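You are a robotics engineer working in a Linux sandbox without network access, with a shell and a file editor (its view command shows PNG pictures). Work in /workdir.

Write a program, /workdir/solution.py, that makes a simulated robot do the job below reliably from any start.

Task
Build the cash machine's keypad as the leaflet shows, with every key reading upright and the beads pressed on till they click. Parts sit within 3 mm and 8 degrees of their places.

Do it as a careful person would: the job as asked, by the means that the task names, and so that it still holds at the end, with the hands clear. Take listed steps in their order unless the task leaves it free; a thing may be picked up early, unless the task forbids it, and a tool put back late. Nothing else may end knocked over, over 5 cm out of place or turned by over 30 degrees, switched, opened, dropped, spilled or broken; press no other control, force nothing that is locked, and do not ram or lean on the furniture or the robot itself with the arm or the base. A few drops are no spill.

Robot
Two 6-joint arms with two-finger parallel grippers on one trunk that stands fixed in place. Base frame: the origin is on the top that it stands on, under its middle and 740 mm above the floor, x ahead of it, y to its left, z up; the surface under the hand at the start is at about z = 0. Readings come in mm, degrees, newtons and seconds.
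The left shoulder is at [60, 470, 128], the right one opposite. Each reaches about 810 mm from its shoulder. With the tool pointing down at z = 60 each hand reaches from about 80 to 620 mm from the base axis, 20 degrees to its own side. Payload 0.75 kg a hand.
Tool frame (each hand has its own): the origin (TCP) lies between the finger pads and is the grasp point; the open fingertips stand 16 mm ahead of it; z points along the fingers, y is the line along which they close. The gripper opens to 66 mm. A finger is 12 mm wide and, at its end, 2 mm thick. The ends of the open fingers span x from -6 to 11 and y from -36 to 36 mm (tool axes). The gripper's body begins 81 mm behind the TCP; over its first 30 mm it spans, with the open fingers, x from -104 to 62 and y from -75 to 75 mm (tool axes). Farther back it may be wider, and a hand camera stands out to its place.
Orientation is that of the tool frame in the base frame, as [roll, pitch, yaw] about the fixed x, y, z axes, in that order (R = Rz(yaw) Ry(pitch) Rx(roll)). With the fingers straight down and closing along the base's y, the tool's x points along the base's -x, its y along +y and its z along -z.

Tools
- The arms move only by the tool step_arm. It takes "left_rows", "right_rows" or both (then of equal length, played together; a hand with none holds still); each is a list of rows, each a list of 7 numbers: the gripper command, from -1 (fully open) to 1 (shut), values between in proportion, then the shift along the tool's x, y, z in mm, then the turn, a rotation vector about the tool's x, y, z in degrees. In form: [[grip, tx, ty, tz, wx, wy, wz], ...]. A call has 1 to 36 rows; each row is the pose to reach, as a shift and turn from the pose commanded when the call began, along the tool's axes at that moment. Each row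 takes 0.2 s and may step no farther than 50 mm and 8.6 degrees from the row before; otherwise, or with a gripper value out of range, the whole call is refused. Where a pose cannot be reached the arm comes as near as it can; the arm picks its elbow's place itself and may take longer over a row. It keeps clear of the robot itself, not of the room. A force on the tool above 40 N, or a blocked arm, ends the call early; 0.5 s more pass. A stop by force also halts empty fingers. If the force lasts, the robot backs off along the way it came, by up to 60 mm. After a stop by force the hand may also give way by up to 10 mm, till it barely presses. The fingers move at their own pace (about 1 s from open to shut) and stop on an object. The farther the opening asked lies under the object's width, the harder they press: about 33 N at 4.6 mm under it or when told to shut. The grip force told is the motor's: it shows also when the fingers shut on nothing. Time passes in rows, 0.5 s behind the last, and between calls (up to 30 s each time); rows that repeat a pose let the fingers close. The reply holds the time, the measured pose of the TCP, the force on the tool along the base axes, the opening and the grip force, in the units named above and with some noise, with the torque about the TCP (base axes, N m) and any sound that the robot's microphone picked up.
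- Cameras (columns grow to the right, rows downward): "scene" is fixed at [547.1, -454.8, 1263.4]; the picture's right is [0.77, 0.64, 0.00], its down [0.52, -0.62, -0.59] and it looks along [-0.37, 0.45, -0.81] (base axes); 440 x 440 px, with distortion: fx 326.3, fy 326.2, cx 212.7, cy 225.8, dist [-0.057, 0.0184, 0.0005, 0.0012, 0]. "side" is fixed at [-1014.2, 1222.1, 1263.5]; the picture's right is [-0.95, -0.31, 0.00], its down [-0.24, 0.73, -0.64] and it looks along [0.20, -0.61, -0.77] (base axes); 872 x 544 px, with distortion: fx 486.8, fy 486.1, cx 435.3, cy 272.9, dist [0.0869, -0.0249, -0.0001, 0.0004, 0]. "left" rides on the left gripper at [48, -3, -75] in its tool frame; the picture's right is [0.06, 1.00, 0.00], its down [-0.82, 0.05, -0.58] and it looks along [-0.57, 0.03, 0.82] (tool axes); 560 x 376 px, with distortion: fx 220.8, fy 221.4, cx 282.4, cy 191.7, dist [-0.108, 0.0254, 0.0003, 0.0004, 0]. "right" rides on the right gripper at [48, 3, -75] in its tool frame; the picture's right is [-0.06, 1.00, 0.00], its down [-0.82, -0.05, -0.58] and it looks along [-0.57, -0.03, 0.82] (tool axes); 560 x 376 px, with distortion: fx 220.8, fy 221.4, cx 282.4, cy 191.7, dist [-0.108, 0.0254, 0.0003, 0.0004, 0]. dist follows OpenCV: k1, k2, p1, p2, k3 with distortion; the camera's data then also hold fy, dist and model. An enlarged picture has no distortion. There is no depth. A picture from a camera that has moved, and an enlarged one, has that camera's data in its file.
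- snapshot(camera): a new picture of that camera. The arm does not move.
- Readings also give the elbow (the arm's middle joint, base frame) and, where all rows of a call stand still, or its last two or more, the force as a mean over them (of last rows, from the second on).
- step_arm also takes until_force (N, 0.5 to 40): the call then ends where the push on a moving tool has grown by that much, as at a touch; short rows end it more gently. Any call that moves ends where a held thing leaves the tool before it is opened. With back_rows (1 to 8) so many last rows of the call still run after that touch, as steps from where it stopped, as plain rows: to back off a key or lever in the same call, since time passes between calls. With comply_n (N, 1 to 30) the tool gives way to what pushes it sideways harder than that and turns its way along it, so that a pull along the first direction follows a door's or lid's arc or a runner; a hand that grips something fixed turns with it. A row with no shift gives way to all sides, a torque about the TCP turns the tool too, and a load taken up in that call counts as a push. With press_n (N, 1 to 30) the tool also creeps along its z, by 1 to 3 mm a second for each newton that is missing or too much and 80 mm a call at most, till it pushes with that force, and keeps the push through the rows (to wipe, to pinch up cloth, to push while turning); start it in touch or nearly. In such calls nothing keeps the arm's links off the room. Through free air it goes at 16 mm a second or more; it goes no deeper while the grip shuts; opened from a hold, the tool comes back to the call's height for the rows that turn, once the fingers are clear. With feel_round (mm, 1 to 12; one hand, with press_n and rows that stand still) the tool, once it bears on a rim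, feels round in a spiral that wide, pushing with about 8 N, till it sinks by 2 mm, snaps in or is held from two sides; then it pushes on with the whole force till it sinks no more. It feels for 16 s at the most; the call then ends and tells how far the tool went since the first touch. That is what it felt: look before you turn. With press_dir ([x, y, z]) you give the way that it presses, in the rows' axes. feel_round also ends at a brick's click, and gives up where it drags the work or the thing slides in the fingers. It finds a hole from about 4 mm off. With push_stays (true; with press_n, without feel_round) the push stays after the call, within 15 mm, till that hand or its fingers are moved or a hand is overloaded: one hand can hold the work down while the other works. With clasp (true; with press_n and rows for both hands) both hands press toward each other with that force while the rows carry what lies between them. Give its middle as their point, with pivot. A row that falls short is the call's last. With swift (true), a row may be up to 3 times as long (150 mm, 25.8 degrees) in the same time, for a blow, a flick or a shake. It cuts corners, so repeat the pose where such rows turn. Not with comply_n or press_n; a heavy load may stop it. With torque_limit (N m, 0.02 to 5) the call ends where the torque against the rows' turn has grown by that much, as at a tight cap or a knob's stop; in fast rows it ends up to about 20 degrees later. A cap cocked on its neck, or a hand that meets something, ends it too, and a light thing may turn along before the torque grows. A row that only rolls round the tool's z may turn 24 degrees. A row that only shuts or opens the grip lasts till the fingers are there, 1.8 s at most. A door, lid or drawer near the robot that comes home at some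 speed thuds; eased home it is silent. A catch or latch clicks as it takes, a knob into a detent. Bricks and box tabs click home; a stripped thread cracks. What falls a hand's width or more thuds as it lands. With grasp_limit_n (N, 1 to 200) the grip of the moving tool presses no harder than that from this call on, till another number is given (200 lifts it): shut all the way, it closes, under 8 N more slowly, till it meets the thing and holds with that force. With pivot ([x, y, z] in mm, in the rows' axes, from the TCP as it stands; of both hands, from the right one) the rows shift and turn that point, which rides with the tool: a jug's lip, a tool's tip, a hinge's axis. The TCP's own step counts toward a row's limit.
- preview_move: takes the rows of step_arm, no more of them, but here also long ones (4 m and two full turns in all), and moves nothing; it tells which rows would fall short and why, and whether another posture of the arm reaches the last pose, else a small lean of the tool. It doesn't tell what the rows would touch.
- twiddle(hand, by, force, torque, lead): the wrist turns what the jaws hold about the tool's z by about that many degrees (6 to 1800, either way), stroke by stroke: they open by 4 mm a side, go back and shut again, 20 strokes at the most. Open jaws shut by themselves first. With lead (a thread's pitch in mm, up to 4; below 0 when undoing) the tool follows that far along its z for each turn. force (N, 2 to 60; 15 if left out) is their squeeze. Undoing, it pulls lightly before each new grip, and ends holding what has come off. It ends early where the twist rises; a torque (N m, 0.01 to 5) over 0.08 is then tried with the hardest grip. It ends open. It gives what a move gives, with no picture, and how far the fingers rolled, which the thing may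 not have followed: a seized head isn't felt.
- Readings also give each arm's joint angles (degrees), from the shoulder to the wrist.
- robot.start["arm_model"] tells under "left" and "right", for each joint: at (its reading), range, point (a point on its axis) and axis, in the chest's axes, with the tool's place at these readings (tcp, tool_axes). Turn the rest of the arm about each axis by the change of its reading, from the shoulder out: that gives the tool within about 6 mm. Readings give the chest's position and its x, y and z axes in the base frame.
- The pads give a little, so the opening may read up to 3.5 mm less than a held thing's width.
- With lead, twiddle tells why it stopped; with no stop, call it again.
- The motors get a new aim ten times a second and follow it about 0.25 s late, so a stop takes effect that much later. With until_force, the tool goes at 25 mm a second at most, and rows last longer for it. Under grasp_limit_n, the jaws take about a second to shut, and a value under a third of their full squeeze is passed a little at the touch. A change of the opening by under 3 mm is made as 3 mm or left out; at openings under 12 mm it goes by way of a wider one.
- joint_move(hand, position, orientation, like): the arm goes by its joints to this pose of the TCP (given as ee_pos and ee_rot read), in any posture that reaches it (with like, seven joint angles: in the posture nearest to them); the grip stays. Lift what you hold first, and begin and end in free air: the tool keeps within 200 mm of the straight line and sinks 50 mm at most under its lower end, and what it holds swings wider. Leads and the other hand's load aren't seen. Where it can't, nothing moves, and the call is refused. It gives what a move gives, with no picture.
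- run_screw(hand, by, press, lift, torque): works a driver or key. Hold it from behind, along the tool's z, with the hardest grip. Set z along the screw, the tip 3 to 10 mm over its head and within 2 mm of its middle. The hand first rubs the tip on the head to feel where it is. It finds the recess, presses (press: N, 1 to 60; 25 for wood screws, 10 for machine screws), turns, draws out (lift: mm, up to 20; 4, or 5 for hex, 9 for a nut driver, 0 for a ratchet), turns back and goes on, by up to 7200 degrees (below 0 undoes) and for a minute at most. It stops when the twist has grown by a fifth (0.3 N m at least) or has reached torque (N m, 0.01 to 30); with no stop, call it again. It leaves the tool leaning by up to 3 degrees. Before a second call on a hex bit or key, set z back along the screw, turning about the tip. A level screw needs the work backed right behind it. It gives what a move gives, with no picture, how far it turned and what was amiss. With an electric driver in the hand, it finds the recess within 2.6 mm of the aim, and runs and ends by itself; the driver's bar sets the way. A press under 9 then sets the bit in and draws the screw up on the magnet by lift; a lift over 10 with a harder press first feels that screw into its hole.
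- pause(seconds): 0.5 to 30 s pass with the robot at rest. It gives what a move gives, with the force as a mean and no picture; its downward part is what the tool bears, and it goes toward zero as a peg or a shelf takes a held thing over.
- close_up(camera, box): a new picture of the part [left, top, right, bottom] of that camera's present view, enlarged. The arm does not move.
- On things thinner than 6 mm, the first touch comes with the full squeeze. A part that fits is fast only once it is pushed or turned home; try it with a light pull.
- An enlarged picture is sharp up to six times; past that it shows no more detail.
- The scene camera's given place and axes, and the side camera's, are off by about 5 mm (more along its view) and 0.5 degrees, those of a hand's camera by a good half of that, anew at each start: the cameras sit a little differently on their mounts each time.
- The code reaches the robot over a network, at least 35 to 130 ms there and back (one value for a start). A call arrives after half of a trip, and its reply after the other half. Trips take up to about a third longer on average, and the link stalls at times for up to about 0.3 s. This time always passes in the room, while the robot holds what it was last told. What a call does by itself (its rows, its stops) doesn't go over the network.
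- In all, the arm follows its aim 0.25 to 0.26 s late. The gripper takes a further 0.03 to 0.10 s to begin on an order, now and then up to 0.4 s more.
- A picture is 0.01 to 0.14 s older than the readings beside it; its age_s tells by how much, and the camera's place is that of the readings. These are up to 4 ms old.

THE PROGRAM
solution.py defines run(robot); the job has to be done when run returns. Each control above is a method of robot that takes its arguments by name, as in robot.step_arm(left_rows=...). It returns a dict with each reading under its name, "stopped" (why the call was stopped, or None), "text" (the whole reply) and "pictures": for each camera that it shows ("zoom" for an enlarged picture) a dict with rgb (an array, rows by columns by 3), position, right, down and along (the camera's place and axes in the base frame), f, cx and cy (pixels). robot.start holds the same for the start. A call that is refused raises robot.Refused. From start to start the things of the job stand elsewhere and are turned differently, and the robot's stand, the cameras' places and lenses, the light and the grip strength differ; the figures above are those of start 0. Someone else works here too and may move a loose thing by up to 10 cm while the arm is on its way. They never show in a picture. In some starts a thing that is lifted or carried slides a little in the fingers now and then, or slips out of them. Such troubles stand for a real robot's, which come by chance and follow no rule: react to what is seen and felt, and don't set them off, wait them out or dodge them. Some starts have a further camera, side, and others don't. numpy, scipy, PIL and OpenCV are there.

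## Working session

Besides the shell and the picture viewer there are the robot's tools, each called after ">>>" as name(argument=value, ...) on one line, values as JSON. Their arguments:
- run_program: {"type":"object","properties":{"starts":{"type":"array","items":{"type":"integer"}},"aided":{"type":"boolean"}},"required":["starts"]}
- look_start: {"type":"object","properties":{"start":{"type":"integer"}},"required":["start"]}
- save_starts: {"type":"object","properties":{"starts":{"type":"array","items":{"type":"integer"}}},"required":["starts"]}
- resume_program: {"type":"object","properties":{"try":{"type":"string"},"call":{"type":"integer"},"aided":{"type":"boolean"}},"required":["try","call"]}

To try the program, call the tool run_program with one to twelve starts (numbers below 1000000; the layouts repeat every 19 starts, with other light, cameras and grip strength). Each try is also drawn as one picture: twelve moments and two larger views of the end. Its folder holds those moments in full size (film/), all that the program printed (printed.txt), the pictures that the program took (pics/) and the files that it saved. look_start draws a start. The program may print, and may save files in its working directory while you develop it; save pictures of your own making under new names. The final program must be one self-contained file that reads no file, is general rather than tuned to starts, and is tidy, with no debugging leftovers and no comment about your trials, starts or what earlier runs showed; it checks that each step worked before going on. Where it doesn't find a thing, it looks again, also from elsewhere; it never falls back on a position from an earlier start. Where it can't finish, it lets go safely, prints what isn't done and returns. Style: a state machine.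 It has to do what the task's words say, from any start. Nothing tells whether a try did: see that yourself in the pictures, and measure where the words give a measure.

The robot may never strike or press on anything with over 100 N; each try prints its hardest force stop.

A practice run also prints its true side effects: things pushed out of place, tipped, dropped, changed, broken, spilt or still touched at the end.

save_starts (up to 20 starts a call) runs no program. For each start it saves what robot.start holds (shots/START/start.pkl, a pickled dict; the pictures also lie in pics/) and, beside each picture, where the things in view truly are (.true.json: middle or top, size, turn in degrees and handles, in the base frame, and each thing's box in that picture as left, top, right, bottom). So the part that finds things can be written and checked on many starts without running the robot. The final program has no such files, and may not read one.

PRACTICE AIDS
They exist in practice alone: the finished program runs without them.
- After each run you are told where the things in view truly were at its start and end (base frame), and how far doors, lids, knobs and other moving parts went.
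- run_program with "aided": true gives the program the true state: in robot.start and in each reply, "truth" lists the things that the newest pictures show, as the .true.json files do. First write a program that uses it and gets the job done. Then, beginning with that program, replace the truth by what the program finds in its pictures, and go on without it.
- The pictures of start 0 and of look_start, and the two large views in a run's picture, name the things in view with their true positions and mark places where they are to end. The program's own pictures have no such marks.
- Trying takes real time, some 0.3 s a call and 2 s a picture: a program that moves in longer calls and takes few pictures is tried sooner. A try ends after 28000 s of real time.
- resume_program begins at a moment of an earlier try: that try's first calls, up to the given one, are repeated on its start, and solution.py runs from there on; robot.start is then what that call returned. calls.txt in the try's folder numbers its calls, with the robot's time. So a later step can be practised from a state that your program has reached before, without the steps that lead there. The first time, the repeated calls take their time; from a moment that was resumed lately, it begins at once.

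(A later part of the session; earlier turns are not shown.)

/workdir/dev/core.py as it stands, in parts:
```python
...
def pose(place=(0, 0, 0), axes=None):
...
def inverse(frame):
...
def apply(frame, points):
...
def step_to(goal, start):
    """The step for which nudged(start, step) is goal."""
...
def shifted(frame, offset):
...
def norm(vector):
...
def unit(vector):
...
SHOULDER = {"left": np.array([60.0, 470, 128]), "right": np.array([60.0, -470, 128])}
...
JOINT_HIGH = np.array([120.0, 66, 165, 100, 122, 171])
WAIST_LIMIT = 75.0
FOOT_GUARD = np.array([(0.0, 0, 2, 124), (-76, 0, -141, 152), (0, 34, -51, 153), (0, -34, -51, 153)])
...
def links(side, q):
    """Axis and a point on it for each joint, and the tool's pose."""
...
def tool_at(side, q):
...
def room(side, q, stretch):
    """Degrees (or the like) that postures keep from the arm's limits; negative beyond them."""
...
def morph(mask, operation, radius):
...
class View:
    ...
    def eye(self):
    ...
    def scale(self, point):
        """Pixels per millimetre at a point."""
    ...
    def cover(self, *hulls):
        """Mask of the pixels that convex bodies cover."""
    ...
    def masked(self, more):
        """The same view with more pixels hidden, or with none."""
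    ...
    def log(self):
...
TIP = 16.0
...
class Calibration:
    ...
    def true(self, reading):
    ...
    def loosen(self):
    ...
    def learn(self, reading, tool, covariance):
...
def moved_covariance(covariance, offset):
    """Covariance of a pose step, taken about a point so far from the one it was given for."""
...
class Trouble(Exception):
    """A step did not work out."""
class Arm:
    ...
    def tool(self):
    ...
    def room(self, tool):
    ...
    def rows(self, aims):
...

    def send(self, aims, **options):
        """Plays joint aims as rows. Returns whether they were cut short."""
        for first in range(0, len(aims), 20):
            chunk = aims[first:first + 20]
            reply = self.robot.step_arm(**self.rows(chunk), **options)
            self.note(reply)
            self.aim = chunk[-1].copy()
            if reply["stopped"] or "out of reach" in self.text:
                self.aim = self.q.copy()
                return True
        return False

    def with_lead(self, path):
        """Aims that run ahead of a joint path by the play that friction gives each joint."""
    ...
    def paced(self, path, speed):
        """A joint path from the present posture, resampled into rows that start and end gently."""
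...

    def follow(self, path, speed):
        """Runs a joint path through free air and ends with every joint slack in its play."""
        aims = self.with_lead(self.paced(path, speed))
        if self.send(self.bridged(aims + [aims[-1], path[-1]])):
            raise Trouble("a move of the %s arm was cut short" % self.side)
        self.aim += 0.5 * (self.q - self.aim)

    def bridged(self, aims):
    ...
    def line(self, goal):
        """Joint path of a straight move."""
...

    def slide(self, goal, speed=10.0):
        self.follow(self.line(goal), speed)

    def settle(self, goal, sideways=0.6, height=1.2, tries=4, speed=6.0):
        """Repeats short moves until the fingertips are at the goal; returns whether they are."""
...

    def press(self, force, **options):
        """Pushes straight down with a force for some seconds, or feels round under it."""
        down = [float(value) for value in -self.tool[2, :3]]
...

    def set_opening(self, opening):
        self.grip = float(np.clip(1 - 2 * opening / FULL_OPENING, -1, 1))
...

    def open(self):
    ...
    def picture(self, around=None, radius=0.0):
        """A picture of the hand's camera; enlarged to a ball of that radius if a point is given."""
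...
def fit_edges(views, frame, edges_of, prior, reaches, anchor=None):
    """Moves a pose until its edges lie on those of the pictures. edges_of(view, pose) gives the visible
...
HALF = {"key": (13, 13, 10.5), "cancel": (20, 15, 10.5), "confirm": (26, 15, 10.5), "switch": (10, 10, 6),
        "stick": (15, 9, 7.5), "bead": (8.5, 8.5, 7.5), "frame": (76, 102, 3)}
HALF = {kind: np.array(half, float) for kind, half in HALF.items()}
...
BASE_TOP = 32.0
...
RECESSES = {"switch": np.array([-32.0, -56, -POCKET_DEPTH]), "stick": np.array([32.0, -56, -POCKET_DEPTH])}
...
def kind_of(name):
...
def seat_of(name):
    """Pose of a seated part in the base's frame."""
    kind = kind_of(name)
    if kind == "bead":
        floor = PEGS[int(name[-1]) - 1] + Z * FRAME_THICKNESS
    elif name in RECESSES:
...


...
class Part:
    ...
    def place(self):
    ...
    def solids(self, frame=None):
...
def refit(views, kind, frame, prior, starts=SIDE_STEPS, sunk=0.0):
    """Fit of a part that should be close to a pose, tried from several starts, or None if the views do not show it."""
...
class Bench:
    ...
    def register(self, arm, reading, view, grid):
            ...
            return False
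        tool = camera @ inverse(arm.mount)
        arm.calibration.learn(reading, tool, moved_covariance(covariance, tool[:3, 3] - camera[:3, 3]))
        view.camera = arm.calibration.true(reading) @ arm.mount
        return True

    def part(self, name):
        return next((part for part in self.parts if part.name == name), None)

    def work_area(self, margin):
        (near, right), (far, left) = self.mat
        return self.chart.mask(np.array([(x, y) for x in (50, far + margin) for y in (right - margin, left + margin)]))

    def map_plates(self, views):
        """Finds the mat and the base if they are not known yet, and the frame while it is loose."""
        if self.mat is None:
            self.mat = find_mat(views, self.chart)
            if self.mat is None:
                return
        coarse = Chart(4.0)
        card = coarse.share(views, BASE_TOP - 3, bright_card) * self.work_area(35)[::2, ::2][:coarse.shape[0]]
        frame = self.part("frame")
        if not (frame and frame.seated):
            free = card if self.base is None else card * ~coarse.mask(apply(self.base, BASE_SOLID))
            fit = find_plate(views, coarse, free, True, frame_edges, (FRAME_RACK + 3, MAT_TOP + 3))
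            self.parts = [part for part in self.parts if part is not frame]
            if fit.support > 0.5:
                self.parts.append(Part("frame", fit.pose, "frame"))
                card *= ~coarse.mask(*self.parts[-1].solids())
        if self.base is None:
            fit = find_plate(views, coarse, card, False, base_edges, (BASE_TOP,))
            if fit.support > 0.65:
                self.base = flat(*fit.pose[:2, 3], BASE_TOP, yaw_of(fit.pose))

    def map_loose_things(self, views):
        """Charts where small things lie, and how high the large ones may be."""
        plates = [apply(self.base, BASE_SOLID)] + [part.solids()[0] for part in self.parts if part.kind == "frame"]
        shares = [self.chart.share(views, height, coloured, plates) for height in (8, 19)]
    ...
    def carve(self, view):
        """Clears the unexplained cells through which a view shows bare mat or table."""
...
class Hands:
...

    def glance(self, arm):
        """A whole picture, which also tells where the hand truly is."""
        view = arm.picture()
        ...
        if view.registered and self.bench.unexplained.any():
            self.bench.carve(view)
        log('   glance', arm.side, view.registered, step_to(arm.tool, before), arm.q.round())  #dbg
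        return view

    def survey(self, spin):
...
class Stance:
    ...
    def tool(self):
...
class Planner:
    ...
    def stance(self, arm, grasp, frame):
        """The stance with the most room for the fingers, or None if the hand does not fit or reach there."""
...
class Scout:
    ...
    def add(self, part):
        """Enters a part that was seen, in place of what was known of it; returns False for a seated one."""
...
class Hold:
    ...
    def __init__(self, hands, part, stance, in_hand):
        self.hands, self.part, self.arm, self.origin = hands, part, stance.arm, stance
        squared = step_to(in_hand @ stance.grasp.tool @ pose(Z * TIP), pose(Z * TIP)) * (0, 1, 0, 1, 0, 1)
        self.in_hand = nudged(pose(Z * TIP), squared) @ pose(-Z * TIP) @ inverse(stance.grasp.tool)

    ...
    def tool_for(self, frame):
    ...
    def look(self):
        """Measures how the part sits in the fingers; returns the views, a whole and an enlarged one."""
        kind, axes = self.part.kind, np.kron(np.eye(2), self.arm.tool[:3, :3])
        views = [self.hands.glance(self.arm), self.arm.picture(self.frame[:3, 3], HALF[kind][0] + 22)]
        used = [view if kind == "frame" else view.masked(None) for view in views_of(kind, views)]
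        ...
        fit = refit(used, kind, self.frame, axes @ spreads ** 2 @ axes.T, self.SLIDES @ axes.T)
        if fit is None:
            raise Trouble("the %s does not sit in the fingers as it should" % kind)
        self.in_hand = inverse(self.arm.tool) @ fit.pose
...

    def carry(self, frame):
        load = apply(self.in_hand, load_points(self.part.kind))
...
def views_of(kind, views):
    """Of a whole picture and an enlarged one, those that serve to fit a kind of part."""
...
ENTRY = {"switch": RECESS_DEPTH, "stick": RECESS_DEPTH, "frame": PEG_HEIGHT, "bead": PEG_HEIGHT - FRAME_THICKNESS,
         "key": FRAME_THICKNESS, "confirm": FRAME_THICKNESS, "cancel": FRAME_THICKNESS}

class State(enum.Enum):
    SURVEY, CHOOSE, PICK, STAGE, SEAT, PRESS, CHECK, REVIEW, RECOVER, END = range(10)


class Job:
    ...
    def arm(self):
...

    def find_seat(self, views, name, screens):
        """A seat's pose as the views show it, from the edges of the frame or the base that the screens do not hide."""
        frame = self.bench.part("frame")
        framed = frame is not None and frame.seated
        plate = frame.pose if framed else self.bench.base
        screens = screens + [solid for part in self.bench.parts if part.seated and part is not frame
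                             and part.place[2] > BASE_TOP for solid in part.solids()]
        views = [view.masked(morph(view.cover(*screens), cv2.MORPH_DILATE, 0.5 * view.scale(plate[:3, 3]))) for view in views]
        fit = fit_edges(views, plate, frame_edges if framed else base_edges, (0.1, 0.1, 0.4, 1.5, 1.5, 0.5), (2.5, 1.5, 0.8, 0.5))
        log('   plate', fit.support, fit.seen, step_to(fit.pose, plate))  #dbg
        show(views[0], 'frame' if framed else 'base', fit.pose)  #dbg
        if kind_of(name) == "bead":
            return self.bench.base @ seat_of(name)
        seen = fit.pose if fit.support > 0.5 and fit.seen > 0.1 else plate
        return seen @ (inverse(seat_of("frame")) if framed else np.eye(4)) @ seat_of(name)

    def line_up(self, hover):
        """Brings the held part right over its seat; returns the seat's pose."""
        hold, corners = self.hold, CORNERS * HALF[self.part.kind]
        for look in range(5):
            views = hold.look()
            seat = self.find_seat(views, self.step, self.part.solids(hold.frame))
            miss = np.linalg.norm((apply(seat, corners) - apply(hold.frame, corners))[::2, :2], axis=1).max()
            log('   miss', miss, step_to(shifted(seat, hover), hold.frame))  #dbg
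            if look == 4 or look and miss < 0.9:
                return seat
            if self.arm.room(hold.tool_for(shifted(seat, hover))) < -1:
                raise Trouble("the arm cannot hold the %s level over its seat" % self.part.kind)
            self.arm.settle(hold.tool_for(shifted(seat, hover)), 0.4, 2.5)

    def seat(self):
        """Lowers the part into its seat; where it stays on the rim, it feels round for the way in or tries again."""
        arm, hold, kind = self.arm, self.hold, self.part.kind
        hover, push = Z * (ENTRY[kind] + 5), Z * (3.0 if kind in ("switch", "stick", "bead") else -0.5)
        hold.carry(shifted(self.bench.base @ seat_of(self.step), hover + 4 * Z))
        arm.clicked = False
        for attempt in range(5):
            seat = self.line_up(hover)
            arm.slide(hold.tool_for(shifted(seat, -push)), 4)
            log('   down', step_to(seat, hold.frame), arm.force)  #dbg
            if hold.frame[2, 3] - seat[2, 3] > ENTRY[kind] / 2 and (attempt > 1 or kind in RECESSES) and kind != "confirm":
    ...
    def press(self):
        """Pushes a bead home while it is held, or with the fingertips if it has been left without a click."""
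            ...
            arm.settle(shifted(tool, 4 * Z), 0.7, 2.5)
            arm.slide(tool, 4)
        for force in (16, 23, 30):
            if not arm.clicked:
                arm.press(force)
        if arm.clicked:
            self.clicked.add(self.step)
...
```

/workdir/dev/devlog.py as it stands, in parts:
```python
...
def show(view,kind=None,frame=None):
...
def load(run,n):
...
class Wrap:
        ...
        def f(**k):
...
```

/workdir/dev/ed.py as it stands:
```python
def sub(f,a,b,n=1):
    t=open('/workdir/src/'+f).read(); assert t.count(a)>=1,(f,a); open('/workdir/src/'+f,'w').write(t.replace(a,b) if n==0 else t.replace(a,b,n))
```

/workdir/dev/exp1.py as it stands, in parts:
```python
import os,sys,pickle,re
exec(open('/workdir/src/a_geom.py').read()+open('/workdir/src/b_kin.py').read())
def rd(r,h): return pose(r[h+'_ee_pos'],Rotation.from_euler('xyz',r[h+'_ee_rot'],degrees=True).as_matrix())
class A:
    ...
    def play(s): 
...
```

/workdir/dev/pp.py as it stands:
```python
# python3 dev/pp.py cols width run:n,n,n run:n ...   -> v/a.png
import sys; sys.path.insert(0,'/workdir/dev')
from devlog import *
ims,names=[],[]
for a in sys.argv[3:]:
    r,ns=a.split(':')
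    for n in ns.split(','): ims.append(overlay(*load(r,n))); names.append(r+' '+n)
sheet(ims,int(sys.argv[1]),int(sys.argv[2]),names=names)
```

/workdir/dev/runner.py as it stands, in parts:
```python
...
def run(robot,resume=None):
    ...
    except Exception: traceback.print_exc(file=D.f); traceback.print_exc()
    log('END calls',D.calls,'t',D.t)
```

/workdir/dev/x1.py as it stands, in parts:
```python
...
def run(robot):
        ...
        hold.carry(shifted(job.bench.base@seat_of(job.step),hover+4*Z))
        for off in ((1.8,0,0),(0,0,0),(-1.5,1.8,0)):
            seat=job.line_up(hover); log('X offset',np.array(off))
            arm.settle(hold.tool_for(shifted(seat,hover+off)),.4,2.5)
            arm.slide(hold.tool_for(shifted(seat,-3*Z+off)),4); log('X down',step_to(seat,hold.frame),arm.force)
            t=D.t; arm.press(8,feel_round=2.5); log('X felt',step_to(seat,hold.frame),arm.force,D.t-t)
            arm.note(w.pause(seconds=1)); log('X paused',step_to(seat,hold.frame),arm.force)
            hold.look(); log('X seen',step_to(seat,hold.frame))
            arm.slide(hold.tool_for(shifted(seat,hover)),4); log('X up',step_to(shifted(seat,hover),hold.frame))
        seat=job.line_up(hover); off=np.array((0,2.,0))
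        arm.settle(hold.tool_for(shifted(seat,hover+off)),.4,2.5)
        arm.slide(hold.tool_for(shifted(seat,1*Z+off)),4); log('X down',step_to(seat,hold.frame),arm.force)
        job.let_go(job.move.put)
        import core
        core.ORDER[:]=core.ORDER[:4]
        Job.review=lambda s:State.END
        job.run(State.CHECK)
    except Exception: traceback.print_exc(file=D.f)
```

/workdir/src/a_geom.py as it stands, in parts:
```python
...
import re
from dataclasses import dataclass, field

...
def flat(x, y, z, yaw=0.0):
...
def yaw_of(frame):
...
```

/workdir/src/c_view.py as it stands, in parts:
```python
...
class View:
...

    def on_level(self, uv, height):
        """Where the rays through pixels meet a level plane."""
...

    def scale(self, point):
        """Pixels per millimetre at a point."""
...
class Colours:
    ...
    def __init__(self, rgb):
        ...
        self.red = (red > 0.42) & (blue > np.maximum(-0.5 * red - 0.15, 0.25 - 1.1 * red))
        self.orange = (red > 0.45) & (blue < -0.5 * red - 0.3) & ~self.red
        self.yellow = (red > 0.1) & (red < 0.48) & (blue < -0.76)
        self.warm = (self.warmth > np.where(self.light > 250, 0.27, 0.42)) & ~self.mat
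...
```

```bash
cd /workdir; sed -n '/== PICK switch call 303/,/== CHOOSE switch call 352/p' runs/017_start0/log.txt | sed 's/  */ /g' | cut -c1-130 | awk '/pic/{printf " <%s>",$2; next}{printf "\n%s",$0}' | head -50; echo;  sed -n '/== SEAT switch call 594/,/== CHOOSE/p' runs/017_start0/log.txt | sed 's/  */ /g' | cut -c1-130 | grep -E 'miss|plate|hand|glance'; tail -22 runs/017_start0/log.txt | grep -v pic| cut -c1-150
```

```text
== PICK switch call 303 t 449 cpu 6
 glance right False [0.0 0.0 0.0 0.0 0.0 0.0] [66.0 25.0 86.0 4.0 61.0 -25.0]
 refit switch 0.59 1.00 0.67 [1.7 2.5 -3.4 3.8 0.7 -0.9] <36>
 at grasp [0.2 -0.1 -0.1 0.6 0.3 0.3]
 shut 18.90 20.00
 glance right False [0.0 0.0 0.0 0.0 0.0 0.0] [65.0 26.0 87.0 8.0 58.0 -24.0]
 refit switch 0.87 1.00 0.97 [-0.3 -0.3 -0.8 0.1 0.7 0.7] <37>
 in hand [0.4 0.4 0.8 -0.5 0.1 -0.3]
== SEAT switch call 315 t 469 cpu 7
 glance right False [0.0 0.0 0.0 0.0 0.0 0.0] [67.0 31.0 78.0 3.0 68.0 -24.0]
 refit switch 0.88 1.00 0.97 [-0.2 -0.3 -0.0 0.1 -0.0 -0.0] <38>
 in hand [0.7 0.6 0.8 -0.5 0.1 -0.3]
 plate 0.72 0.35 [-0.1 0.1 0.1 0.3 2.2 -0.1] <39>
 miss 1.23 [0.0 0.7 0.1 -0.6 1.0 -5.3]
 glance right False [0.0 0.0 0.0 0.0 0.0 0.0] [67.0 32.0 78.0 3.0 68.0 -24.0]
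 refit switch 0.99 1.00 0.97 [-1.2 -0.4 0.1 0.0 -0.2 0.0] <40>
 in hand [1.1 1.9 0.7 -0.6 0.2 -0.3]
 plate 0.80 0.34 [0.0 0.0 0.1 -0.2 2.3 -0.1] <41>
 miss 0.88 [1.3 0.4 -0.0 -0.4 0.6 0.4]
 down [-0.6 0.3 -0.1 -0.2 -1.9 -2.1] [3.6 8.2 8.5]
 TEXT ['the right tool went since the first touch: [-1.7, 3.8, -0.3]']
 pressed 8 [-2.5 -14.2 11.1] [0.6 -0.2 -0.1 -0.5 -1.0 1.0]
 felt [-1.3 1.0 0.3 1.2 -6.4 -1.9]
== CHECK switch call 328 t 500 cpu 8
 glance right False [0.0 0.0 0.0 0.0 0.0 0.0] [68.0 30.0 78.0 4.0 69.0 -24.0]
 plate 0.44 0.39 [0.0 -0.1 -1.4 1.5 2.1 0.1] <42>
 refit switch 0.62 0.93 0.54 [-3.2 -2.0 0.5 -1.8 3.3 2.4] <43>
CHECK switch 0 [-3.2 -2.0 0.5 -1.8 3.3 2.4]
 glance right True [0.1 0.1 0.0 -3.7 -2.7 -0.2] [64.0 37.0 62.0 4.0 81.0 -146.0]
 plate 1.00 0.46 [-0.1 0.1 -0.0 -0.2 0.1 -0.1] <44>
 refit switch 0.51 0.98 0.01 [1.6 -2.0 0.3 3.6 1.1 -4.3] <45>
 glance right True [-0.1 0.1 -0.1 -3.3 -2.0 -0.5] [72.0 31.0 71.0 3.0 77.0 102.0]
 plate 0.97 0.56 [-0.1 0.0 -0.2 -0.3 0.0 -0.0] <46>
 refit switch 0.55 0.99 0.88 [-2.1 13.3 -3.1 -3.3 3.8 -1.0] <47>
 identify [252.4 -13.7 42.0]
 glance right True [0.0 0.1 -0.0 -2.5 -1.3 0.0] [52.0 17.0 95.0 24.0 61.0 103.0] <48>
 glance left True [0.0 -0.1 0.0 -0.5 -0.6 0.6] [-59.0 24.0 80.0 -21.0 67.0 69.0] <49>
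 shapes []
 glance left True [0.0 0.0 -0.0 0.0 -0.4 -0.0] [-72.0 32.0 66.0 -3.0 83.0 -70.0] <50>
 shapes []
== CHOOSE switch call 352 t 540 cpu 12
 glance right False [0.0 0.0 0.0 0.0 0.0 0.0] [67.0 33.0 76.0 2.0 71.0 -23.0]
 in hand [0.1 -0.4 0.4 -0.4 -0.0 0.3]
 plate 0.91 0.35 [0.0 -0.0 -0.1 -0.3 1.2 -0.2]
 miss 1.79 [0.7 -0.2 -0.0 -0.9 1.5 -5.2]
 glance right False [0.0 0.0 0.0 0.0 0.0 0.0] [67.0 33.0 77.0 2.0 69.0 -23.0]
 in hand [0.1 -0.3 0.3 -0.4 -0.0 0.3]
 plate 0.96 0.34 [0.1 -0.1 -0.1 -0.3 1.2 -0.1]
 miss 0.34 [-0.0 0.0 -0.0 -0.3 0.2 0.6]
 glance right False [0.0 0.0 0.0 0.0 0.0 0.0] [68.0 32.0 75.0 2.0 72.0 -22.0]
 plate 0.97 0.38 [0.1 -0.0 -0.2 -0.1 1.6 -0.2]
   miss 2.73 [-3.6 0.6 -0.3 -2.5 1.1 -2.3]
   glance left True [-0.0 -0.0 0.0 0.0 -0.1 0.1] [-48.0 20.0 93.0 -5.0 65.0 46.0]
   refit bead 0.88 1.00 0.66 [0.1 0.1 -0.3 0.0 0.1 0.1]
   in hand [0.3 3.7 0.2 -1.8 0.1 -0.4]
   plate 0.89 0.20 [-0.1 -0.0 0.1 -0.2 0.0 0.4]
   miss 0.18 [-0.2 -0.2 0.5 -0.1 -0.0 0.7]
   down [0.2 0.3 -0.1 -1.0 0.8 -1.2] [-3.5 3.9 1.5]
== PRESS bead 1 call 710 t 1143 cpu 74
   SOUND ['heard: snap']
   pressed 16 [-5.1 5.3 19.5] [-0.1 -0.2 0.7 -0.2 -1.7 0.1]
== CHECK bead 1 call 713 t 1151 cpu 74
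   glance left True [0.0 -0.0 -0.0 -0.3 0.2 0.0] [-47.0 18.0 94.0 -5.0 65.0 46.0]
   plate 0.85 0.26 [-0.2 -0.1 -0.0 0.2 -0.5 0.2]
   refit bead 0.85 1.00 0.70 [1.2 -0.6 -0.3 0.7 -1.3 0.4]
CHECK bead 1 0 [1.2 -0.6 -0.3 0.7 -1.3 0.4]
== CHOOSE bead 1 call 715 t 1151 cpu 74
== REVIEW bead 1 call 715 t 1151 cpu 74
UNDONE []
```

```bash
cd /workdir
python3 - <<'E'
t=open('/workdir/dev/x1.py').read()
a=t.index("        for off in ((1.8"); b=t.index("    except Exception")
t=t[:a]+'''        seat=job.line_up(hover)
        def go(path,speed=4):
            aims=arm.with_lead(arm.paced(path,speed)); arm.send(aims+[aims[-1],path[-1]])
        top=hold.tool_for(shifted(seat,22*Z))
        rad=unit((arm.tool[:3,3]-SHOULDER[arm.side])*(1,1,0)); A=np.array([rad,np.cross(Z,rad),Z])
        for k in range(24):
            arm.slide(top,6); arm.slide(top,6); up=A@step_to(arm.tool,top)[3:]
            r=norm((arm.reading[:3,3]-SHOULDER[arm.side])[:2])
            if k%2: q=arm.q+np.eye(6)[1]*np.degrees(8/r); path=[q]
            else: path=arm.line(shifted(arm.tool,-8*Z))
            go(path); e=A@(apply(arm.reading,TIP*Z)-apply(tool_at(arm.side,path[-1]),TIP*Z))
            log('A',k%2,'up',up,'err',e,'q',(arm.q-path[-1])*10)
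        for ratio in (0,1,2):
            floor=hold.tool_for(shifted(seat,np.array([28,0,3.])))
            arm.slide(shifted(floor,8*Z)); arm.slide(shifted(floor,8*Z)); go(arm.line(shifted(floor,-2*Z)))
            J,T=links(arm.side,arm.q); tip=apply(T,TIP*Z)
            lever=np.array([np.cross(a,tip-p)@-Z for a,p in J]); start=arm.aim.copy(); p0=tip
            w=lever*np.array([0,1,ratio,0,0,0]); w=np.degrees(w/(w@lever))
            for d in (5,10,15,20,25,30):
                aim=start+w*d; arm.send([aim,aim,aim])
                J,T=links(arm.side,arm.q); tip=apply(T,TIP*Z)
                tau=np.array([np.cross(a,tip-p)@arm.force for a,p in J])/1000
                log('B',ratio,d,'F',A@arm.force,'tip',A@(tip-p0),'dq*10',(aim-arm.q)*10,'tau',tau)
                if arm.force[2]>19: break
            arm.send(list(np.linspace(arm.aim,start,4)[1:]))
'''+t[b:]
open('/workdir/dev/x1.py','w').write(t)
E
cd dev; python3 -c "import x1"
```

```text
(no output)
```

>>> resume_program(try="016_start0", call=193)

```text
start 0: the program ran to its end; ended at 446 s after 111 calls; force stops 0; side effects: kp switch is still touched; picture: runs/018_start0/film.png
truly, at the start (base frame, mm): push switch middle [336.0, 220.0, 16.0], turned -101.0 degrees; spring stick middle [425.0, 252.0, 23.0], turned -102.0 degrees; key frame middle [350.0, -215.0, 23.0], turned -90.0 degrees; number one key middle [205.0, 401.0, 19.0], turned 33.0 degrees; number two key middle [103.0, 18.0, 11.0], turned -165.0 degrees; number three key middle [172.0, 67.0, 19.0], turned 1.0 degrees; number four key middle [458.0, 322.0, 15.0], turned 127.0 degrees; number five key middle [229.0, -210.0, 19.0], turned 42.0 degrees; number six key middle [142.0, 141.0, 13.0],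 turned 78.0 degrees; number seven key middle [94.0, -117.0, 11.0], turned -172.0 degrees; number eight key middle [331.0, 387.0, 19.0], turned -135.0 degrees; number nine key middle [399.0, 56.0, 19.0], turned 159.0 degrees; cancel key middle [418.0, 418.0, 19.0], turned 44.0 degrees; confirm key middle [169.0, -251.0, 19.0], turned 87.0 degrees; red bead middle [406.0, 205.0, 16.0], turned 13.0 degrees; red bead middle [410.0, 0.0, 16.0], turned 53.0 degrees
truly, at the end (base frame, mm): push switch middle [276.0, -16.0, 26.0], turned -180.0 degrees; spring stick middle [425.0, 252.0, 23.0], turned -102.0 degrees; key frame middle [350.0, -215.0, 23.0], turned -90.0 degrees; number one key middle [205.0, 401.0, 19.0], turned 33.0 degrees; number two key middle [103.0, 18.0, 11.0], turned -165.0 degrees; number three key middle [172.0, 67.0, 19.0], turned 1.0 degrees; number four key middle [458.0, 322.0, 15.0], turned 127.0 degrees; number five key middle [229.0, -210.0, 19.0], turned 42.0 degrees; number six key middle [142.0, 141.0, 13.0], turned 78.0 degrees; number seven key middle [75.0, -48.0, 11.0], turned -163.0 degrees; number eight key middle [331.0, 387.0, 19.0], turned -135.0 degrees; number nine key middle [399.0, 56.0, 19.0], turned 159.0 degrees; cancel key middle [418.0, 418.0, 19.0], turned 44.0 degrees; confirm key middle [169.0, -251.0, 19.0], turned 87.0 degrees; red bead middle [410.0, 0.0, 16.0], turned 53.0 degrees; red bead middle [403.0, -72.0, 16.0], turned 108.0 degrees
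```

```bash
cd /workdir; grep -E '^A 0' runs/018_start0/log.txt; grep -E '^A 1|^B|Error|STOP' runs/018_start0/log.txt
```

```text
A 0 up [0.1 -0.6 -1.5] err [0.2 0.2 1.6] q [0.2 1.4 -5.7 0.0 6.4 -0.7]
A 0 up [-1.0 0.5 -1.6] err [-0.3 0.0 -1.0] q [0.1 1.8 -1.2 -0.1 1.6 -0.3]
A 0 up [-0.8 0.0 -0.8] err [-0.2 0.0 0.1] q [-0.2 0.9 -1.9 0.8 2.5 -2.0]
A 0 up [0.3 -0.1 1.5] err [-0.5 0.1 -1.6] q [0.2 1.8 -0.0 -0.1 0.5 0.9]
A 0 up [-0.8 -0.8 0.1] err [-0.1 -0.7 -0.2] q [-0.2 1.4 -2.1 -1.3 2.6 1.5]
A 0 up [0.2 0.3 1.5] err [1.0 -0.3 -1.0] q [-0.3 4.6 -6.4 -0.0 3.9 -0.9]
A 0 up [0.2 -0.5 -0.9] err [0.6 -0.2 2.1] q [-0.5 1.7 -7.2 0.9 7.1 -1.8]
A 0 up [-0.4 -0.6 0.4] err [0.5 0.7 1.6] q [0.0 -2.4 1.0 1.7 -1.8 -0.9]
A 0 up [-1.0 -0.6 0.5] err [0.9 0.8 1.3] q [0.1 -1.4 -0.2 1.7 -1.6 -0.8]
A 0 up [-0.6 0.5 -1.0] err [-0.5 -0.1 -1.6] q [-0.6 2.2 -0.8 1.3 1.3 -0.1]
A 0 up [-0.2 -0.4 -1.3] err [-0.1 0.0 0.2] q [-0.3 1.1 -2.5 0.8 3.0 -1.1]
A 0 up [-0.9 0.0 -1.0] err [0.8 0.4 -0.4] q [0.4 4.0 -6.3 -0.0 4.5 -0.4]
A 1 up [-0.4 0.5 0.3] err [-1.6 0.0 1.2] q [0.5 -3.9 4.8 -0.9 -0.3 0.8]
A 1 up [0.6 -0.4 0.9] err [-1.7 -0.0 -0.8] q [-0.4 -2.9 6.8 1.2 -3.4 -0.2]
A 1 up [-0.5 -0.0 -0.9] err [0.3 0.0 0.7] q [0.4 0.9 -2.8 -0.9 2.5 0.3]
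A 1 up [-0.2 0.7 -0.3] err [-1.7 -0.9 0.3] q [-0.2 -3.3 5.6 -2.0 -1.4 -0.5]
A 1 up [0.6 0.2 -0.3] err [0.4 -0.3 -0.8] q [-0.2 0.7 0.3 -0.6 -1.8 0.1]
A 1 up [-0.3 -0.1 -0.1] err [-1.3 -0.5 -0.8] q [0.3 0.2 1.5 -1.9 1.6 0.9]
A 1 up [-1.3 -0.9 -2.5] err [0.4 0.0 2.1] q [0.0 -2.0 -0.5 -0.0 0.3 -0.2]
A 1 up [-0.3 -0.2 -0.8] err [-0.4 -0.1 2.5] q [-0.0 -4.1 2.6 -0.1 -0.6 -0.2]
A 1 up [0.0 0.2 0.3] err [-0.4 0.0 -2.4] q [-0.5 2.7 -0.2 1.2 0.0 -1.3]
A 1 up [0.4 0.2 0.4] err [-0.0 -0.7 -0.5] q [-0.2 -0.2 1.5 -1.5 -1.6 0.2]
A 1 up [-0.6 -0.2 -0.4] err [0.4 0.2 0.8] q [-0.1 0.1 -1.9 0.8 1.2 -1.4]
A 1 up [0.8 0.2 0.4] err [0.2 0.2 -0.2] q [-0.1 0.3 -0.1 0.8 -0.5 -0.2]
B 0 5 F [-3.4 0.1 3.3] tip [0.4 0.1 0.0] dq*10 [0.2 5.2 3.9 0.4 -2.0 0.1] tau [0.1 -1.4 0.0 0.0 0.8 0.0]
B 0 10 F [4.4 1.8 9.9] tip [0.6 0.2 -0.1] dq*10 [0.4 10.5 3.9 -0.5 -1.4 0.4] tau [0.9 -5.7 -4.1 0.0 -0.9 0.0]
B 0 15 F [3.2 0.7 13.9] tip [0.8 -0.1 -0.2] dq*10 [0.5 16.2 3.2 0.1 -0.1 0.4] tau [0.3 -7.7 -4.9 -0.3 -0.6 0.0]
B 0 20 F [6.7 0.6 18.3] tip [1.2 -0.1 -0.4] dq*10 [0.5 22.7 0.8 0.3 3.6 1.2] tau [0.2 -10.4 -7.1 -0.5 -1.3 -0.0]
B 0 25 F [-11.8 -0.2 16.7] tip [1.2 -0.6 -1.1] dq*10 [1.1 25.5 4.2 0.1 0.5 0.9] tau [0.2 -7.7 -1.4 -0.2 2.7 -0.0]
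B 0 30 F [-0.2 -0.0 22.7] tip [1.5 -0.6 -1.2] dq*10 [1.1 30.3 5.1 0.1 0.2 0.9] tau [-0.0 -12.1 -6.4 -0.6 0.3 0.0]
B 1 5 F [1.4 -0.3 2.3] tip [0.2 -0.1 0.0] dq*10 [0.3 2.6 6.8 0.0 -1.8 2.2] tau [-0.2 -1.4 -1.0 -0.2 -0.3 -0.0]
B 1 10 F [12.8 1.6 9.5] tip [0.2 -0.1 -0.1] dq*10 [0.3 6.7 8.9 0.0 -1.7 2.1] tau [0.5 -6.4 -6.3 -0.2 -2.7 -0.0]
B 1 15 F [-9.5 -1.3 6.6] tip [0.2 -0.1 -0.1] dq*10 [0.3 10.9 11.2 0.0 -1.7 2.1] tau [-0.5 -2.5 0.8 -0.2 2.1 0.0]
B 1 20 F [6.2 1.1 15.4] tip [0.2 -0.1 -0.2] dq*10 [-0.3 15.7 12.1 1.4 -0.5 2.2] tau [0.4 -8.8 -6.1 -0.3 -1.2 -0.0]
B 1 25 F [9.9 1.9 19.4] tip [0.1 -0.0 -0.3] dq*10 [-0.1 21.0 12.1 1.0 1.7 0.3] tau [0.8 -11.4 -8.4 -0.3 -2.0 0.0]
B 2 5 F [10.3 1.2 7.0] tip [0.3 0.1 -0.0] dq*10 [0.1 1.4 9.4 -0.1 -2.8 0.0] tau [0.4 -4.8 -4.9 -0.2 -2.2 0.0]
B 2 10 F [-1.5 0.1 5.2] tip [0.1 0.1 -0.1] dq*10 [-0.0 7.3 8.3 0.1 1.7 0.6] tau [0.1 -2.6 -1.1 -0.1 0.4 -0.0]
B 2 15 F [14.8 1.7 12.2] tip [-0.3 0.1 -0.1] dq*10 [0.1 13.0 8.0 -0.2 4.9 0.6] tau [0.6 -8.0 -7.7 -0.3 -3.1 -0.0]
B 2 20 F [6.0 1.2 13.9] tip [-0.2 0.0 -0.2] dq*10 [0.0 15.1 13.8 0.2 2.8 1.5] tau [0.5 -8.0 -5.7 -0.3 -1.2 -0.0]
B 2 25 F [15.9 1.6 18.3] tip [-0.5 -0.0 -0.2] dq*10 [0.0 21.3 12.5 0.4 7.3 1.2] tau [0.5 -11.4 -9.8 -0.5 -3.3 -0.0]
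B 2 30 F [5.5 0.7 19.1] tip [-0.7 -0.2 -0.3] dq*10 [-0.1 24.7 16.0 1.3 7.0 0.9] tau [0.3 -10.7 -7.0 -0.5 -1.0 -0.0]
```

```bash
cd /workdir/dev; python3 - <<'E'
from ed import sub
import re
t=open('/workdir/src/d_arm.py').read()
a=t.index('    def press(self, force'); b=t.index('    def set_opening')
sub('d_arm.py',t[a:b],'''    def push(self, limit):
        """Leans straight down, harder step by step, until a click is heard or the force is at its limit; then eases off."""
        joints, tool = links(self.side, self.q)
        levers = np.array([np.cross(axis, apply(tool, Z * TIP) - point) @ -Z for axis, point in joints])
        start = self.aim
        for force in range(8, 60, 4):
            if self.clicked or self.send([start + force * levers / JOINT_STIFFNESS] * 3) or self.force[2] > limit:
                break
        log('   pushed', force, self.force, self.clicked, step_to(self.reading, tool))  #dbg
        self.send(list(np.linspace(self.aim, self.q, 4)[1:]))

''')
sub('d_arm.py','''    def send(self, aims, **options):''','''    def send(self, aims):''')
sub('d_arm.py','(**self.rows(chunk), **options)','(**self.rows(chunk))')
sub('b_kin.py','WAIST_LIMIT = 75.0','JOINT_STIFFNESS = np.array([5000.0, 5000, 6200, 3000, 3000, 3000])\nWAIST_LIMIT = 75.0')
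sub('d_arm.py','''    def follow(self, path, speed):
        """Runs a joint path through free air and ends with every joint slack in its play."""
''','''    def follow(self, path, speed, touching=False):
        """Runs a joint path and ends with every joint slack in its play. What is left of the way in free air
        tells how far the commanded pose has drifted."""
''')
sub('d_arm.py','''        self.aim += 0.5 * (self.q - self.aim)
''','''        log('   err', self.side, int(touching), len(aims), 10 * (self.q - self.aim), step_to(self.reading, tool_at(self.side, self.aim))[3:])  #dbg
        if not touching:
            self.aim += 0.35 * (self.q - self.aim)
''')
sub('d_arm.py','''    def slide(self, goal, speed=10.0):
        self.follow(self.line(goal), speed)''','''    def slide(self, goal, speed=10.0, touching=False):
        self.follow(self.line(goal), speed, touching)''')
# plate registration
sub('h_bench.py','''        tool = camera @ inverse(arm.mount)
        arm.calibration.learn(reading, tool, moved_covariance(covariance, tool[:3, 3] - camera[:3, 3]))
        view.camera = arm.calibration.true(reading) @ arm.mount
        return True
''','''        tool = camera @ inverse(arm.mount)
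        arm.calibration.learn(reading, tool, moved_covariance(covariance, tool[:3, 3] - camera[:3, 3]))
        view.camera = arm.calibration.true(reading) @ arm.mount
        return True

    def top_plate(self):
        """Pose and edges of the frame if it is seated, else of the base; and the seated parts that stand above it."""
        frame = self.part("frame")
        if frame is None or not frame.seated:
            return self.base, base_edges, []
        return frame.pose, frame_edges, [solid for part in self.parts if part.seated and part.place[2] > frame.place[2] + 1
                                         for solid in part.solids()]

    def fit_plate(self, views, screens, prior, reaches):
        """Fit of the keypad's top plate to those of its edges that the screens do not hide, or None."""
        plate, edges_of, standing = self.top_plate()
        views = [view.masked(morph(view.cover(*screens, *standing), cv2.MORPH_DILATE, 0.5 * view.scale(plate[:3, 3])))
                 for view in views]
        fit = fit_edges(views, plate, edges_of, prior, reaches)
        log('   plate', fit.support, fit.seen, step_to(fit.pose, plate))  #dbg
        show(views[0], 'base' if edges_of is base_edges else 'frame', fit.pose)  #dbg
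        return fit if fit.support > 0.6 and fit.seen > 0.1 else None

    def register_by_plate(self, arm, view, screens):
        """Corrects a view's camera and the arm's calibration by the keypad's edges; returns whether it could."""
        fit = self.fit_plate([view], screens, (0.5, 0.5, 0.5, 3, 3, 1.5), (5, 3, 1.5, 1.0))
        if fit is None or fit.support < 0.7 or fit.seen < 0.2:
            return False
        tool = self.top_plate()[0] @ inverse(fit.pose) @ arm.tool
        covariance = 9 * moved_covariance(fit.covariance, tool[:3, 3] - fit.pose[:3, 3])
        if norm(step_to(tool, arm.tool)) > 2:
            arm.calibration.loosen()
        arm.calibration.learn(arm.reading, tool, covariance)
        view.camera = arm.tool @ arm.mount
        return True
''')
sub('j_hands.py','''    def glance(self, arm):
        """A whole picture, which also tells where the hand truly is."""''','''    def glance(self, arm, screens=()):
        """A whole picture, which also tells where the hand truly is. The screens are what the hand holds."""''')
sub('j_hands.py','''            self.bench.carve(view)
''','''            self.bench.carve(view)
        if not view.registered:
            self.bench.register_by_plate(arm, view, screens)
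''')
t=open('/workdir/src/m_job.py').read()
a=t.index('    def find_seat('); b=t.index('        if kind == "bead":\n            return State.PRESS')
sub('m_job.py',t[a:b],'''    def find_seat(self, views, name, screens):
        """A seat's pose as the views show it, from the edges of the frame or the base that the screens do not hide."""
        if kind_of(name) in ("bead", "frame"):
            return self.bench.base @ seat_of(name)
        fit = self.bench.fit_plate(views, screens, (0.1, 0.1, 0.4, 1.5, 1.5, 0.5), (2.5, 1.5, 0.8, 0.5))
        plate = fit.pose if fit else self.bench.top_plate()[0]
        return plate @ (np.eye(4) if name in RECESSES else inverse(seat_of("frame"))) @ seat_of(name)

    def line_up(self, offset):
        """Brings the held part to an offset from its seat; returns the seat's pose."""
        hold = self.hold
        for _ in range(3):
            views = hold.look()
            seat = self.find_seat(views, self.step, self.part.solids(hold.frame))
            goal = hold.tool_for(shifted(seat, offset))
            miss = step_to(goal, self.arm.tool)
            log('   miss', miss)  #dbg
            if self.arm.room(goal) < -1:
                raise Trouble("the arm cannot hold the %s level over its seat" % self.part.kind)
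            ok = self.arm.settle(goal, 0.45 if self.part.kind in ("switch", "stick", "frame") else 0.6, 2.5, 6)
            log('   settled', ok, step_to(goal, self.arm.tool))  #dbg
            if norm(miss[:3]) < 1.5 and norm(miss[3:5]) < 3:
                break
        return seat

    def seat(self):
        """Lowers the part into its seat; where it stays on the rim, it is lifted and tried a little aside."""
        arm, hold, kind = self.arm, self.hold, self.part.kind
        hover, push = Z * (ENTRY[kind] + 4), Z * (2.5 if kind in ("switch", "stick", "bead") else -0.3)
        hold.carry(shifted(self.bench.base @ seat_of(self.step), hover + 5 * Z))
        arm.clicked, stops = False, []
        for aside in ASIDE:
            seat = self.line_up(hover + (*aside, 0))
            arm.slide(hold.tool_for(shifted(seat, (*aside, 0) - push)), 4, True)
            log('   down', step_to(seat, hold.frame), arm.force)  #dbg
            stops.append(hold.frame[2, 3] - seat[2, 3])
            if stops[-1] < 0.45 * ENTRY[kind] or kind in RECESSES and stops[-1] < min(max(stops) - 2.1, 2.5):
                break
            arm.slide(hold.tool_for(shifted(seat, hover)), 4)
        else:
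            raise Trouble("the %s does not go into its seat" % kind)
''')
sub('m_job.py','''

class State(''','''ASIDE = [(0, 0), (0, 0), (0, 0), (0.9, 0), (-0.9, 0), (0, 0.9), (0, -0.9), (1, 1), (-1, -1), (1, -1), (-1, 1), (0, 0)]


class State(''')
sub('m_job.py','''            arm.slide(tool, 4)
        for force in (16, 23, 30):
            if not arm.clicked:
                arm.press(force)
''','''            arm.slide(tool, 4, True)
        arm.push(26 if held else 32)
''')
t=open('/workdir/src/m_job.py').read()
a=t.index('        views = [self.hands.glance(self.arm), self.arm.picture(self.frame'); b=t.index('        if fit is None:\n            raise Trouble("the %s does not sit')
sub('m_job.py',t[a:b],'''        views = [self.hands.glance(self.arm, self.part.solids(self.frame)), self.arm.picture(self.frame[:3, 3], HALF[kind][0] + 22)]
        used = [view if kind == "frame" else view.masked(None) for view in views_of(kind, views)]
        fit = self._unmoved(used) if self.exact else None
        if fit is None:
            self.exact = False
            spreads = np.diag([1.0, 4, 1.0, 2.5, 0.8, 2.0])
            fit = refit(used, kind, self.frame, axes @ spreads ** 2 @ axes.T, self.SLIDES @ axes.T)
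''')
sub('m_job.py','''    def carry(self, frame):''','''    def _unmoved(self, views):
        """Fit of a small part that sits as it was taken: its tilt and its distance from the camera, which one
        picture tells badly, are kept. None if it has moved."""
        sight = unit(self.frame[:3, 3] - views[-1].eye)
        closing = self.arm.tool[:3, 1]
        prior = np.eye(6)
        prior[:3, :3] -= 0.97 * np.outer(closing, closing)
        prior[3:, 3:] -= 0.999 * np.outer(sight, sight)
        fit = refit(views, self.part.kind, self.frame, prior, ())
        return fit if fit and fit.support > 0.75 and norm(step_to(fit.pose, self.frame)[3:]) < 1.2 else None

    def carry(self, frame):''')
sub('m_job.py','''        squared = step_to''','''        self.exact = part.kind not in ("frame", "stick") and np.abs(stance.frame[2, :3]).max() > 0.99999
        squared = step_to''')
E
cd ..; sh dev/build.sh; printf "import sys\nsys.path.insert(0,'/workdir/dev')\nfrom runner import run\n" > solution.py; cd dev; python3 -c "import core"; cat > lint.py <<'E'
import ast,builtins,sys,symtable
src=open(sys.argv[1]).read(); top=symtable.symtable(src,'x','exec'); G={s.get_name() for s in top.get_symbols() if s.is_assigned() or s.is_imported() or s.is_namespace()}|set(dir(builtins))
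used=set()
def walk(t):
    for s in t.get_symbols():
        if s.is_referenced() and (s.is_global() or t is top):
            used.add(s.get_name())
            if s.get_name() not in G: print('undefined',s.get_name(),t.get_name())
        if t.get_type()=='function' and s.is_local() and s.is_assigned() and not s.is_referenced() and s.get_name()!='_' and not any(s.get_name() in [f for f in getattr(c,'get_frees',lambda:())()] for c in t.get_children()): print('unused local',s.get_name(),t.get_name())
    for c in t.get_children(): walk(c)
walk(top); print('unused globals',sorted(G-used-set(dir(builtins))))
T=ast.parse(src); attrs={n.attr for n in ast.walk(T) if isinstance(n,ast.Attribute) and isinstance(n.ctx,ast.Load)}
defs={f.name for c in ast.walk(T) if isinstance(c,ast.ClassDef) for f in c.body if isinstance(f,ast.FunctionDef)}|{n.attr for n in ast.walk(T) if isinstance(n,ast.Attribute) and isinstance(n.ctx,ast.Store)}
print('unused attrs',sorted(d for d in defs-attrs if not d.startswith('__')))
print('self attrs never set',sorted({n.attr for n in ast.walk(T) if isinstance(n,ast.Attribute) and isinstance(n.value,ast.Name) and n.value.id in('self','arm','hold','bench','part','view')}-defs-{t.id for c in ast.walk(T) if isinstance(c,ast.ClassDef) for s in c.body for t in ast.walk(s) if isinstance(s,(ast.Assign,ast.AnnAssign)) and isinstance(t,ast.Name)}))
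E
python3 lint.py core.py
```

```text
unused local inner finger_points
unused local outer finger_points
unused local origin rows
unused local ticks paced
unused local hull outline
unused local marks four_corners
unused local share four_corners
unused local patch read_face
unused local masks colour_match
unused local shown colour_match
unused local level shape_guesses
unused local standing fit_plate
unused local near work_area
unused local right work_area
unused local left work_area
unused local half grasps_of
unused local webs grasps_of
unused local yaws symmetries
unused local tools stances
unused local by_grasp move
unused local right _free_spots
unused local left _free_spots
unused local frame _staged
unused local take _staged
unused local seated unseated
unused local kind choose
unused local seat choose
unused local move choose
unused globals ['field', 'run']
unused attrs ['check', 'choose', 'on_level', 'orange', 'press', 'recover', 'review', 'seat', 'stage']
self attrs never set []
```

```bash
cd /workdir/dev; python3 - <<'E'
from ed import sub
sub('m_job.py','''        if kind_of(name) in ("bead", "frame"):
            return self.bench.base @ seat_of(name)
        fit = self.bench.fit_plate(views, screens, (0.1, 0.1, 0.4, 1.5, 1.5, 0.5), (2.5, 1.5, 0.8, 0.5))
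        plate = fit.pose if fit else self.bench.top_plate()[0]
        return plate @ (np.eye(4) if name in RECESSES else inverse(seat_of("frame"))) @ seat_of(name)
''','''        if name == "frame":
            return self.bench.base @ seat_of(name)
        fit = self.bench.fit_plate(views, screens, (0.1, 0.1, 0.4, 1.5, 1.5, 0.5), (2.5, 1.5, 0.8, 0.5))
        plate = fit.pose if fit else self.bench.top_plate()[0]
        if name in RECESSES:
            return plate @ seat_of(name)
        if views[0].registered:
            self.bench.part("frame").pose = flat(*plate[:2, 3], BASE_TOP + HALF["frame"][2], yaw_of(plate))
        return (self.bench.base if kind_of(name) == "bead" else plate @ inverse(seat_of("frame"))) @ seat_of(name)
''')
sub('a_geom.py','dataclass, field','dataclass')
t=open('/workdir/src/c_view.py').read()
a=t.index('    def on_level'); b=t.index('    def scale(')
sub('c_view.py',t[a:b],'')
sub('c_view.py','        self.orange = (red > 0.45) & (blue < -0.5 * red - 0.3) & ~self.red\n','')
E
sh build.sh; python3 - <<'E'
import resource,sv
r=lambda:resource.getrusage(0).ru_maxrss//1024
print(r()); B,V,ok=sv.load(2); print(r())
E
sed -i "s/log('END calls',D.calls,'t',D.t)/import resource; log('END calls',D.calls,'t',D.t,'MB',resource.getrusage(0).ru_maxrss\/\/1024)/" runner.py; cat /sys/fs/cgroup/memory.max 2>/dev/null; df -h /workdir | tail -1; du -sh ../runs/016_start0/*
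```

```text
82
216
/dev/vda        252G  3.6G   78G   5% /
20K	../runs/016_start0/calls.txt
101M	../runs/016_start0/ck
12M	../runs/016_start0/dbg
2.5M	../runs/016_start0/film
1.1M	../runs/016_start0/film.png
48K	../runs/016_start0/log.txt
92M	../runs/016_start0/pics
0	../runs/016_start0/printed.txt
4.0K	../runs/016_start0/solution.py
```

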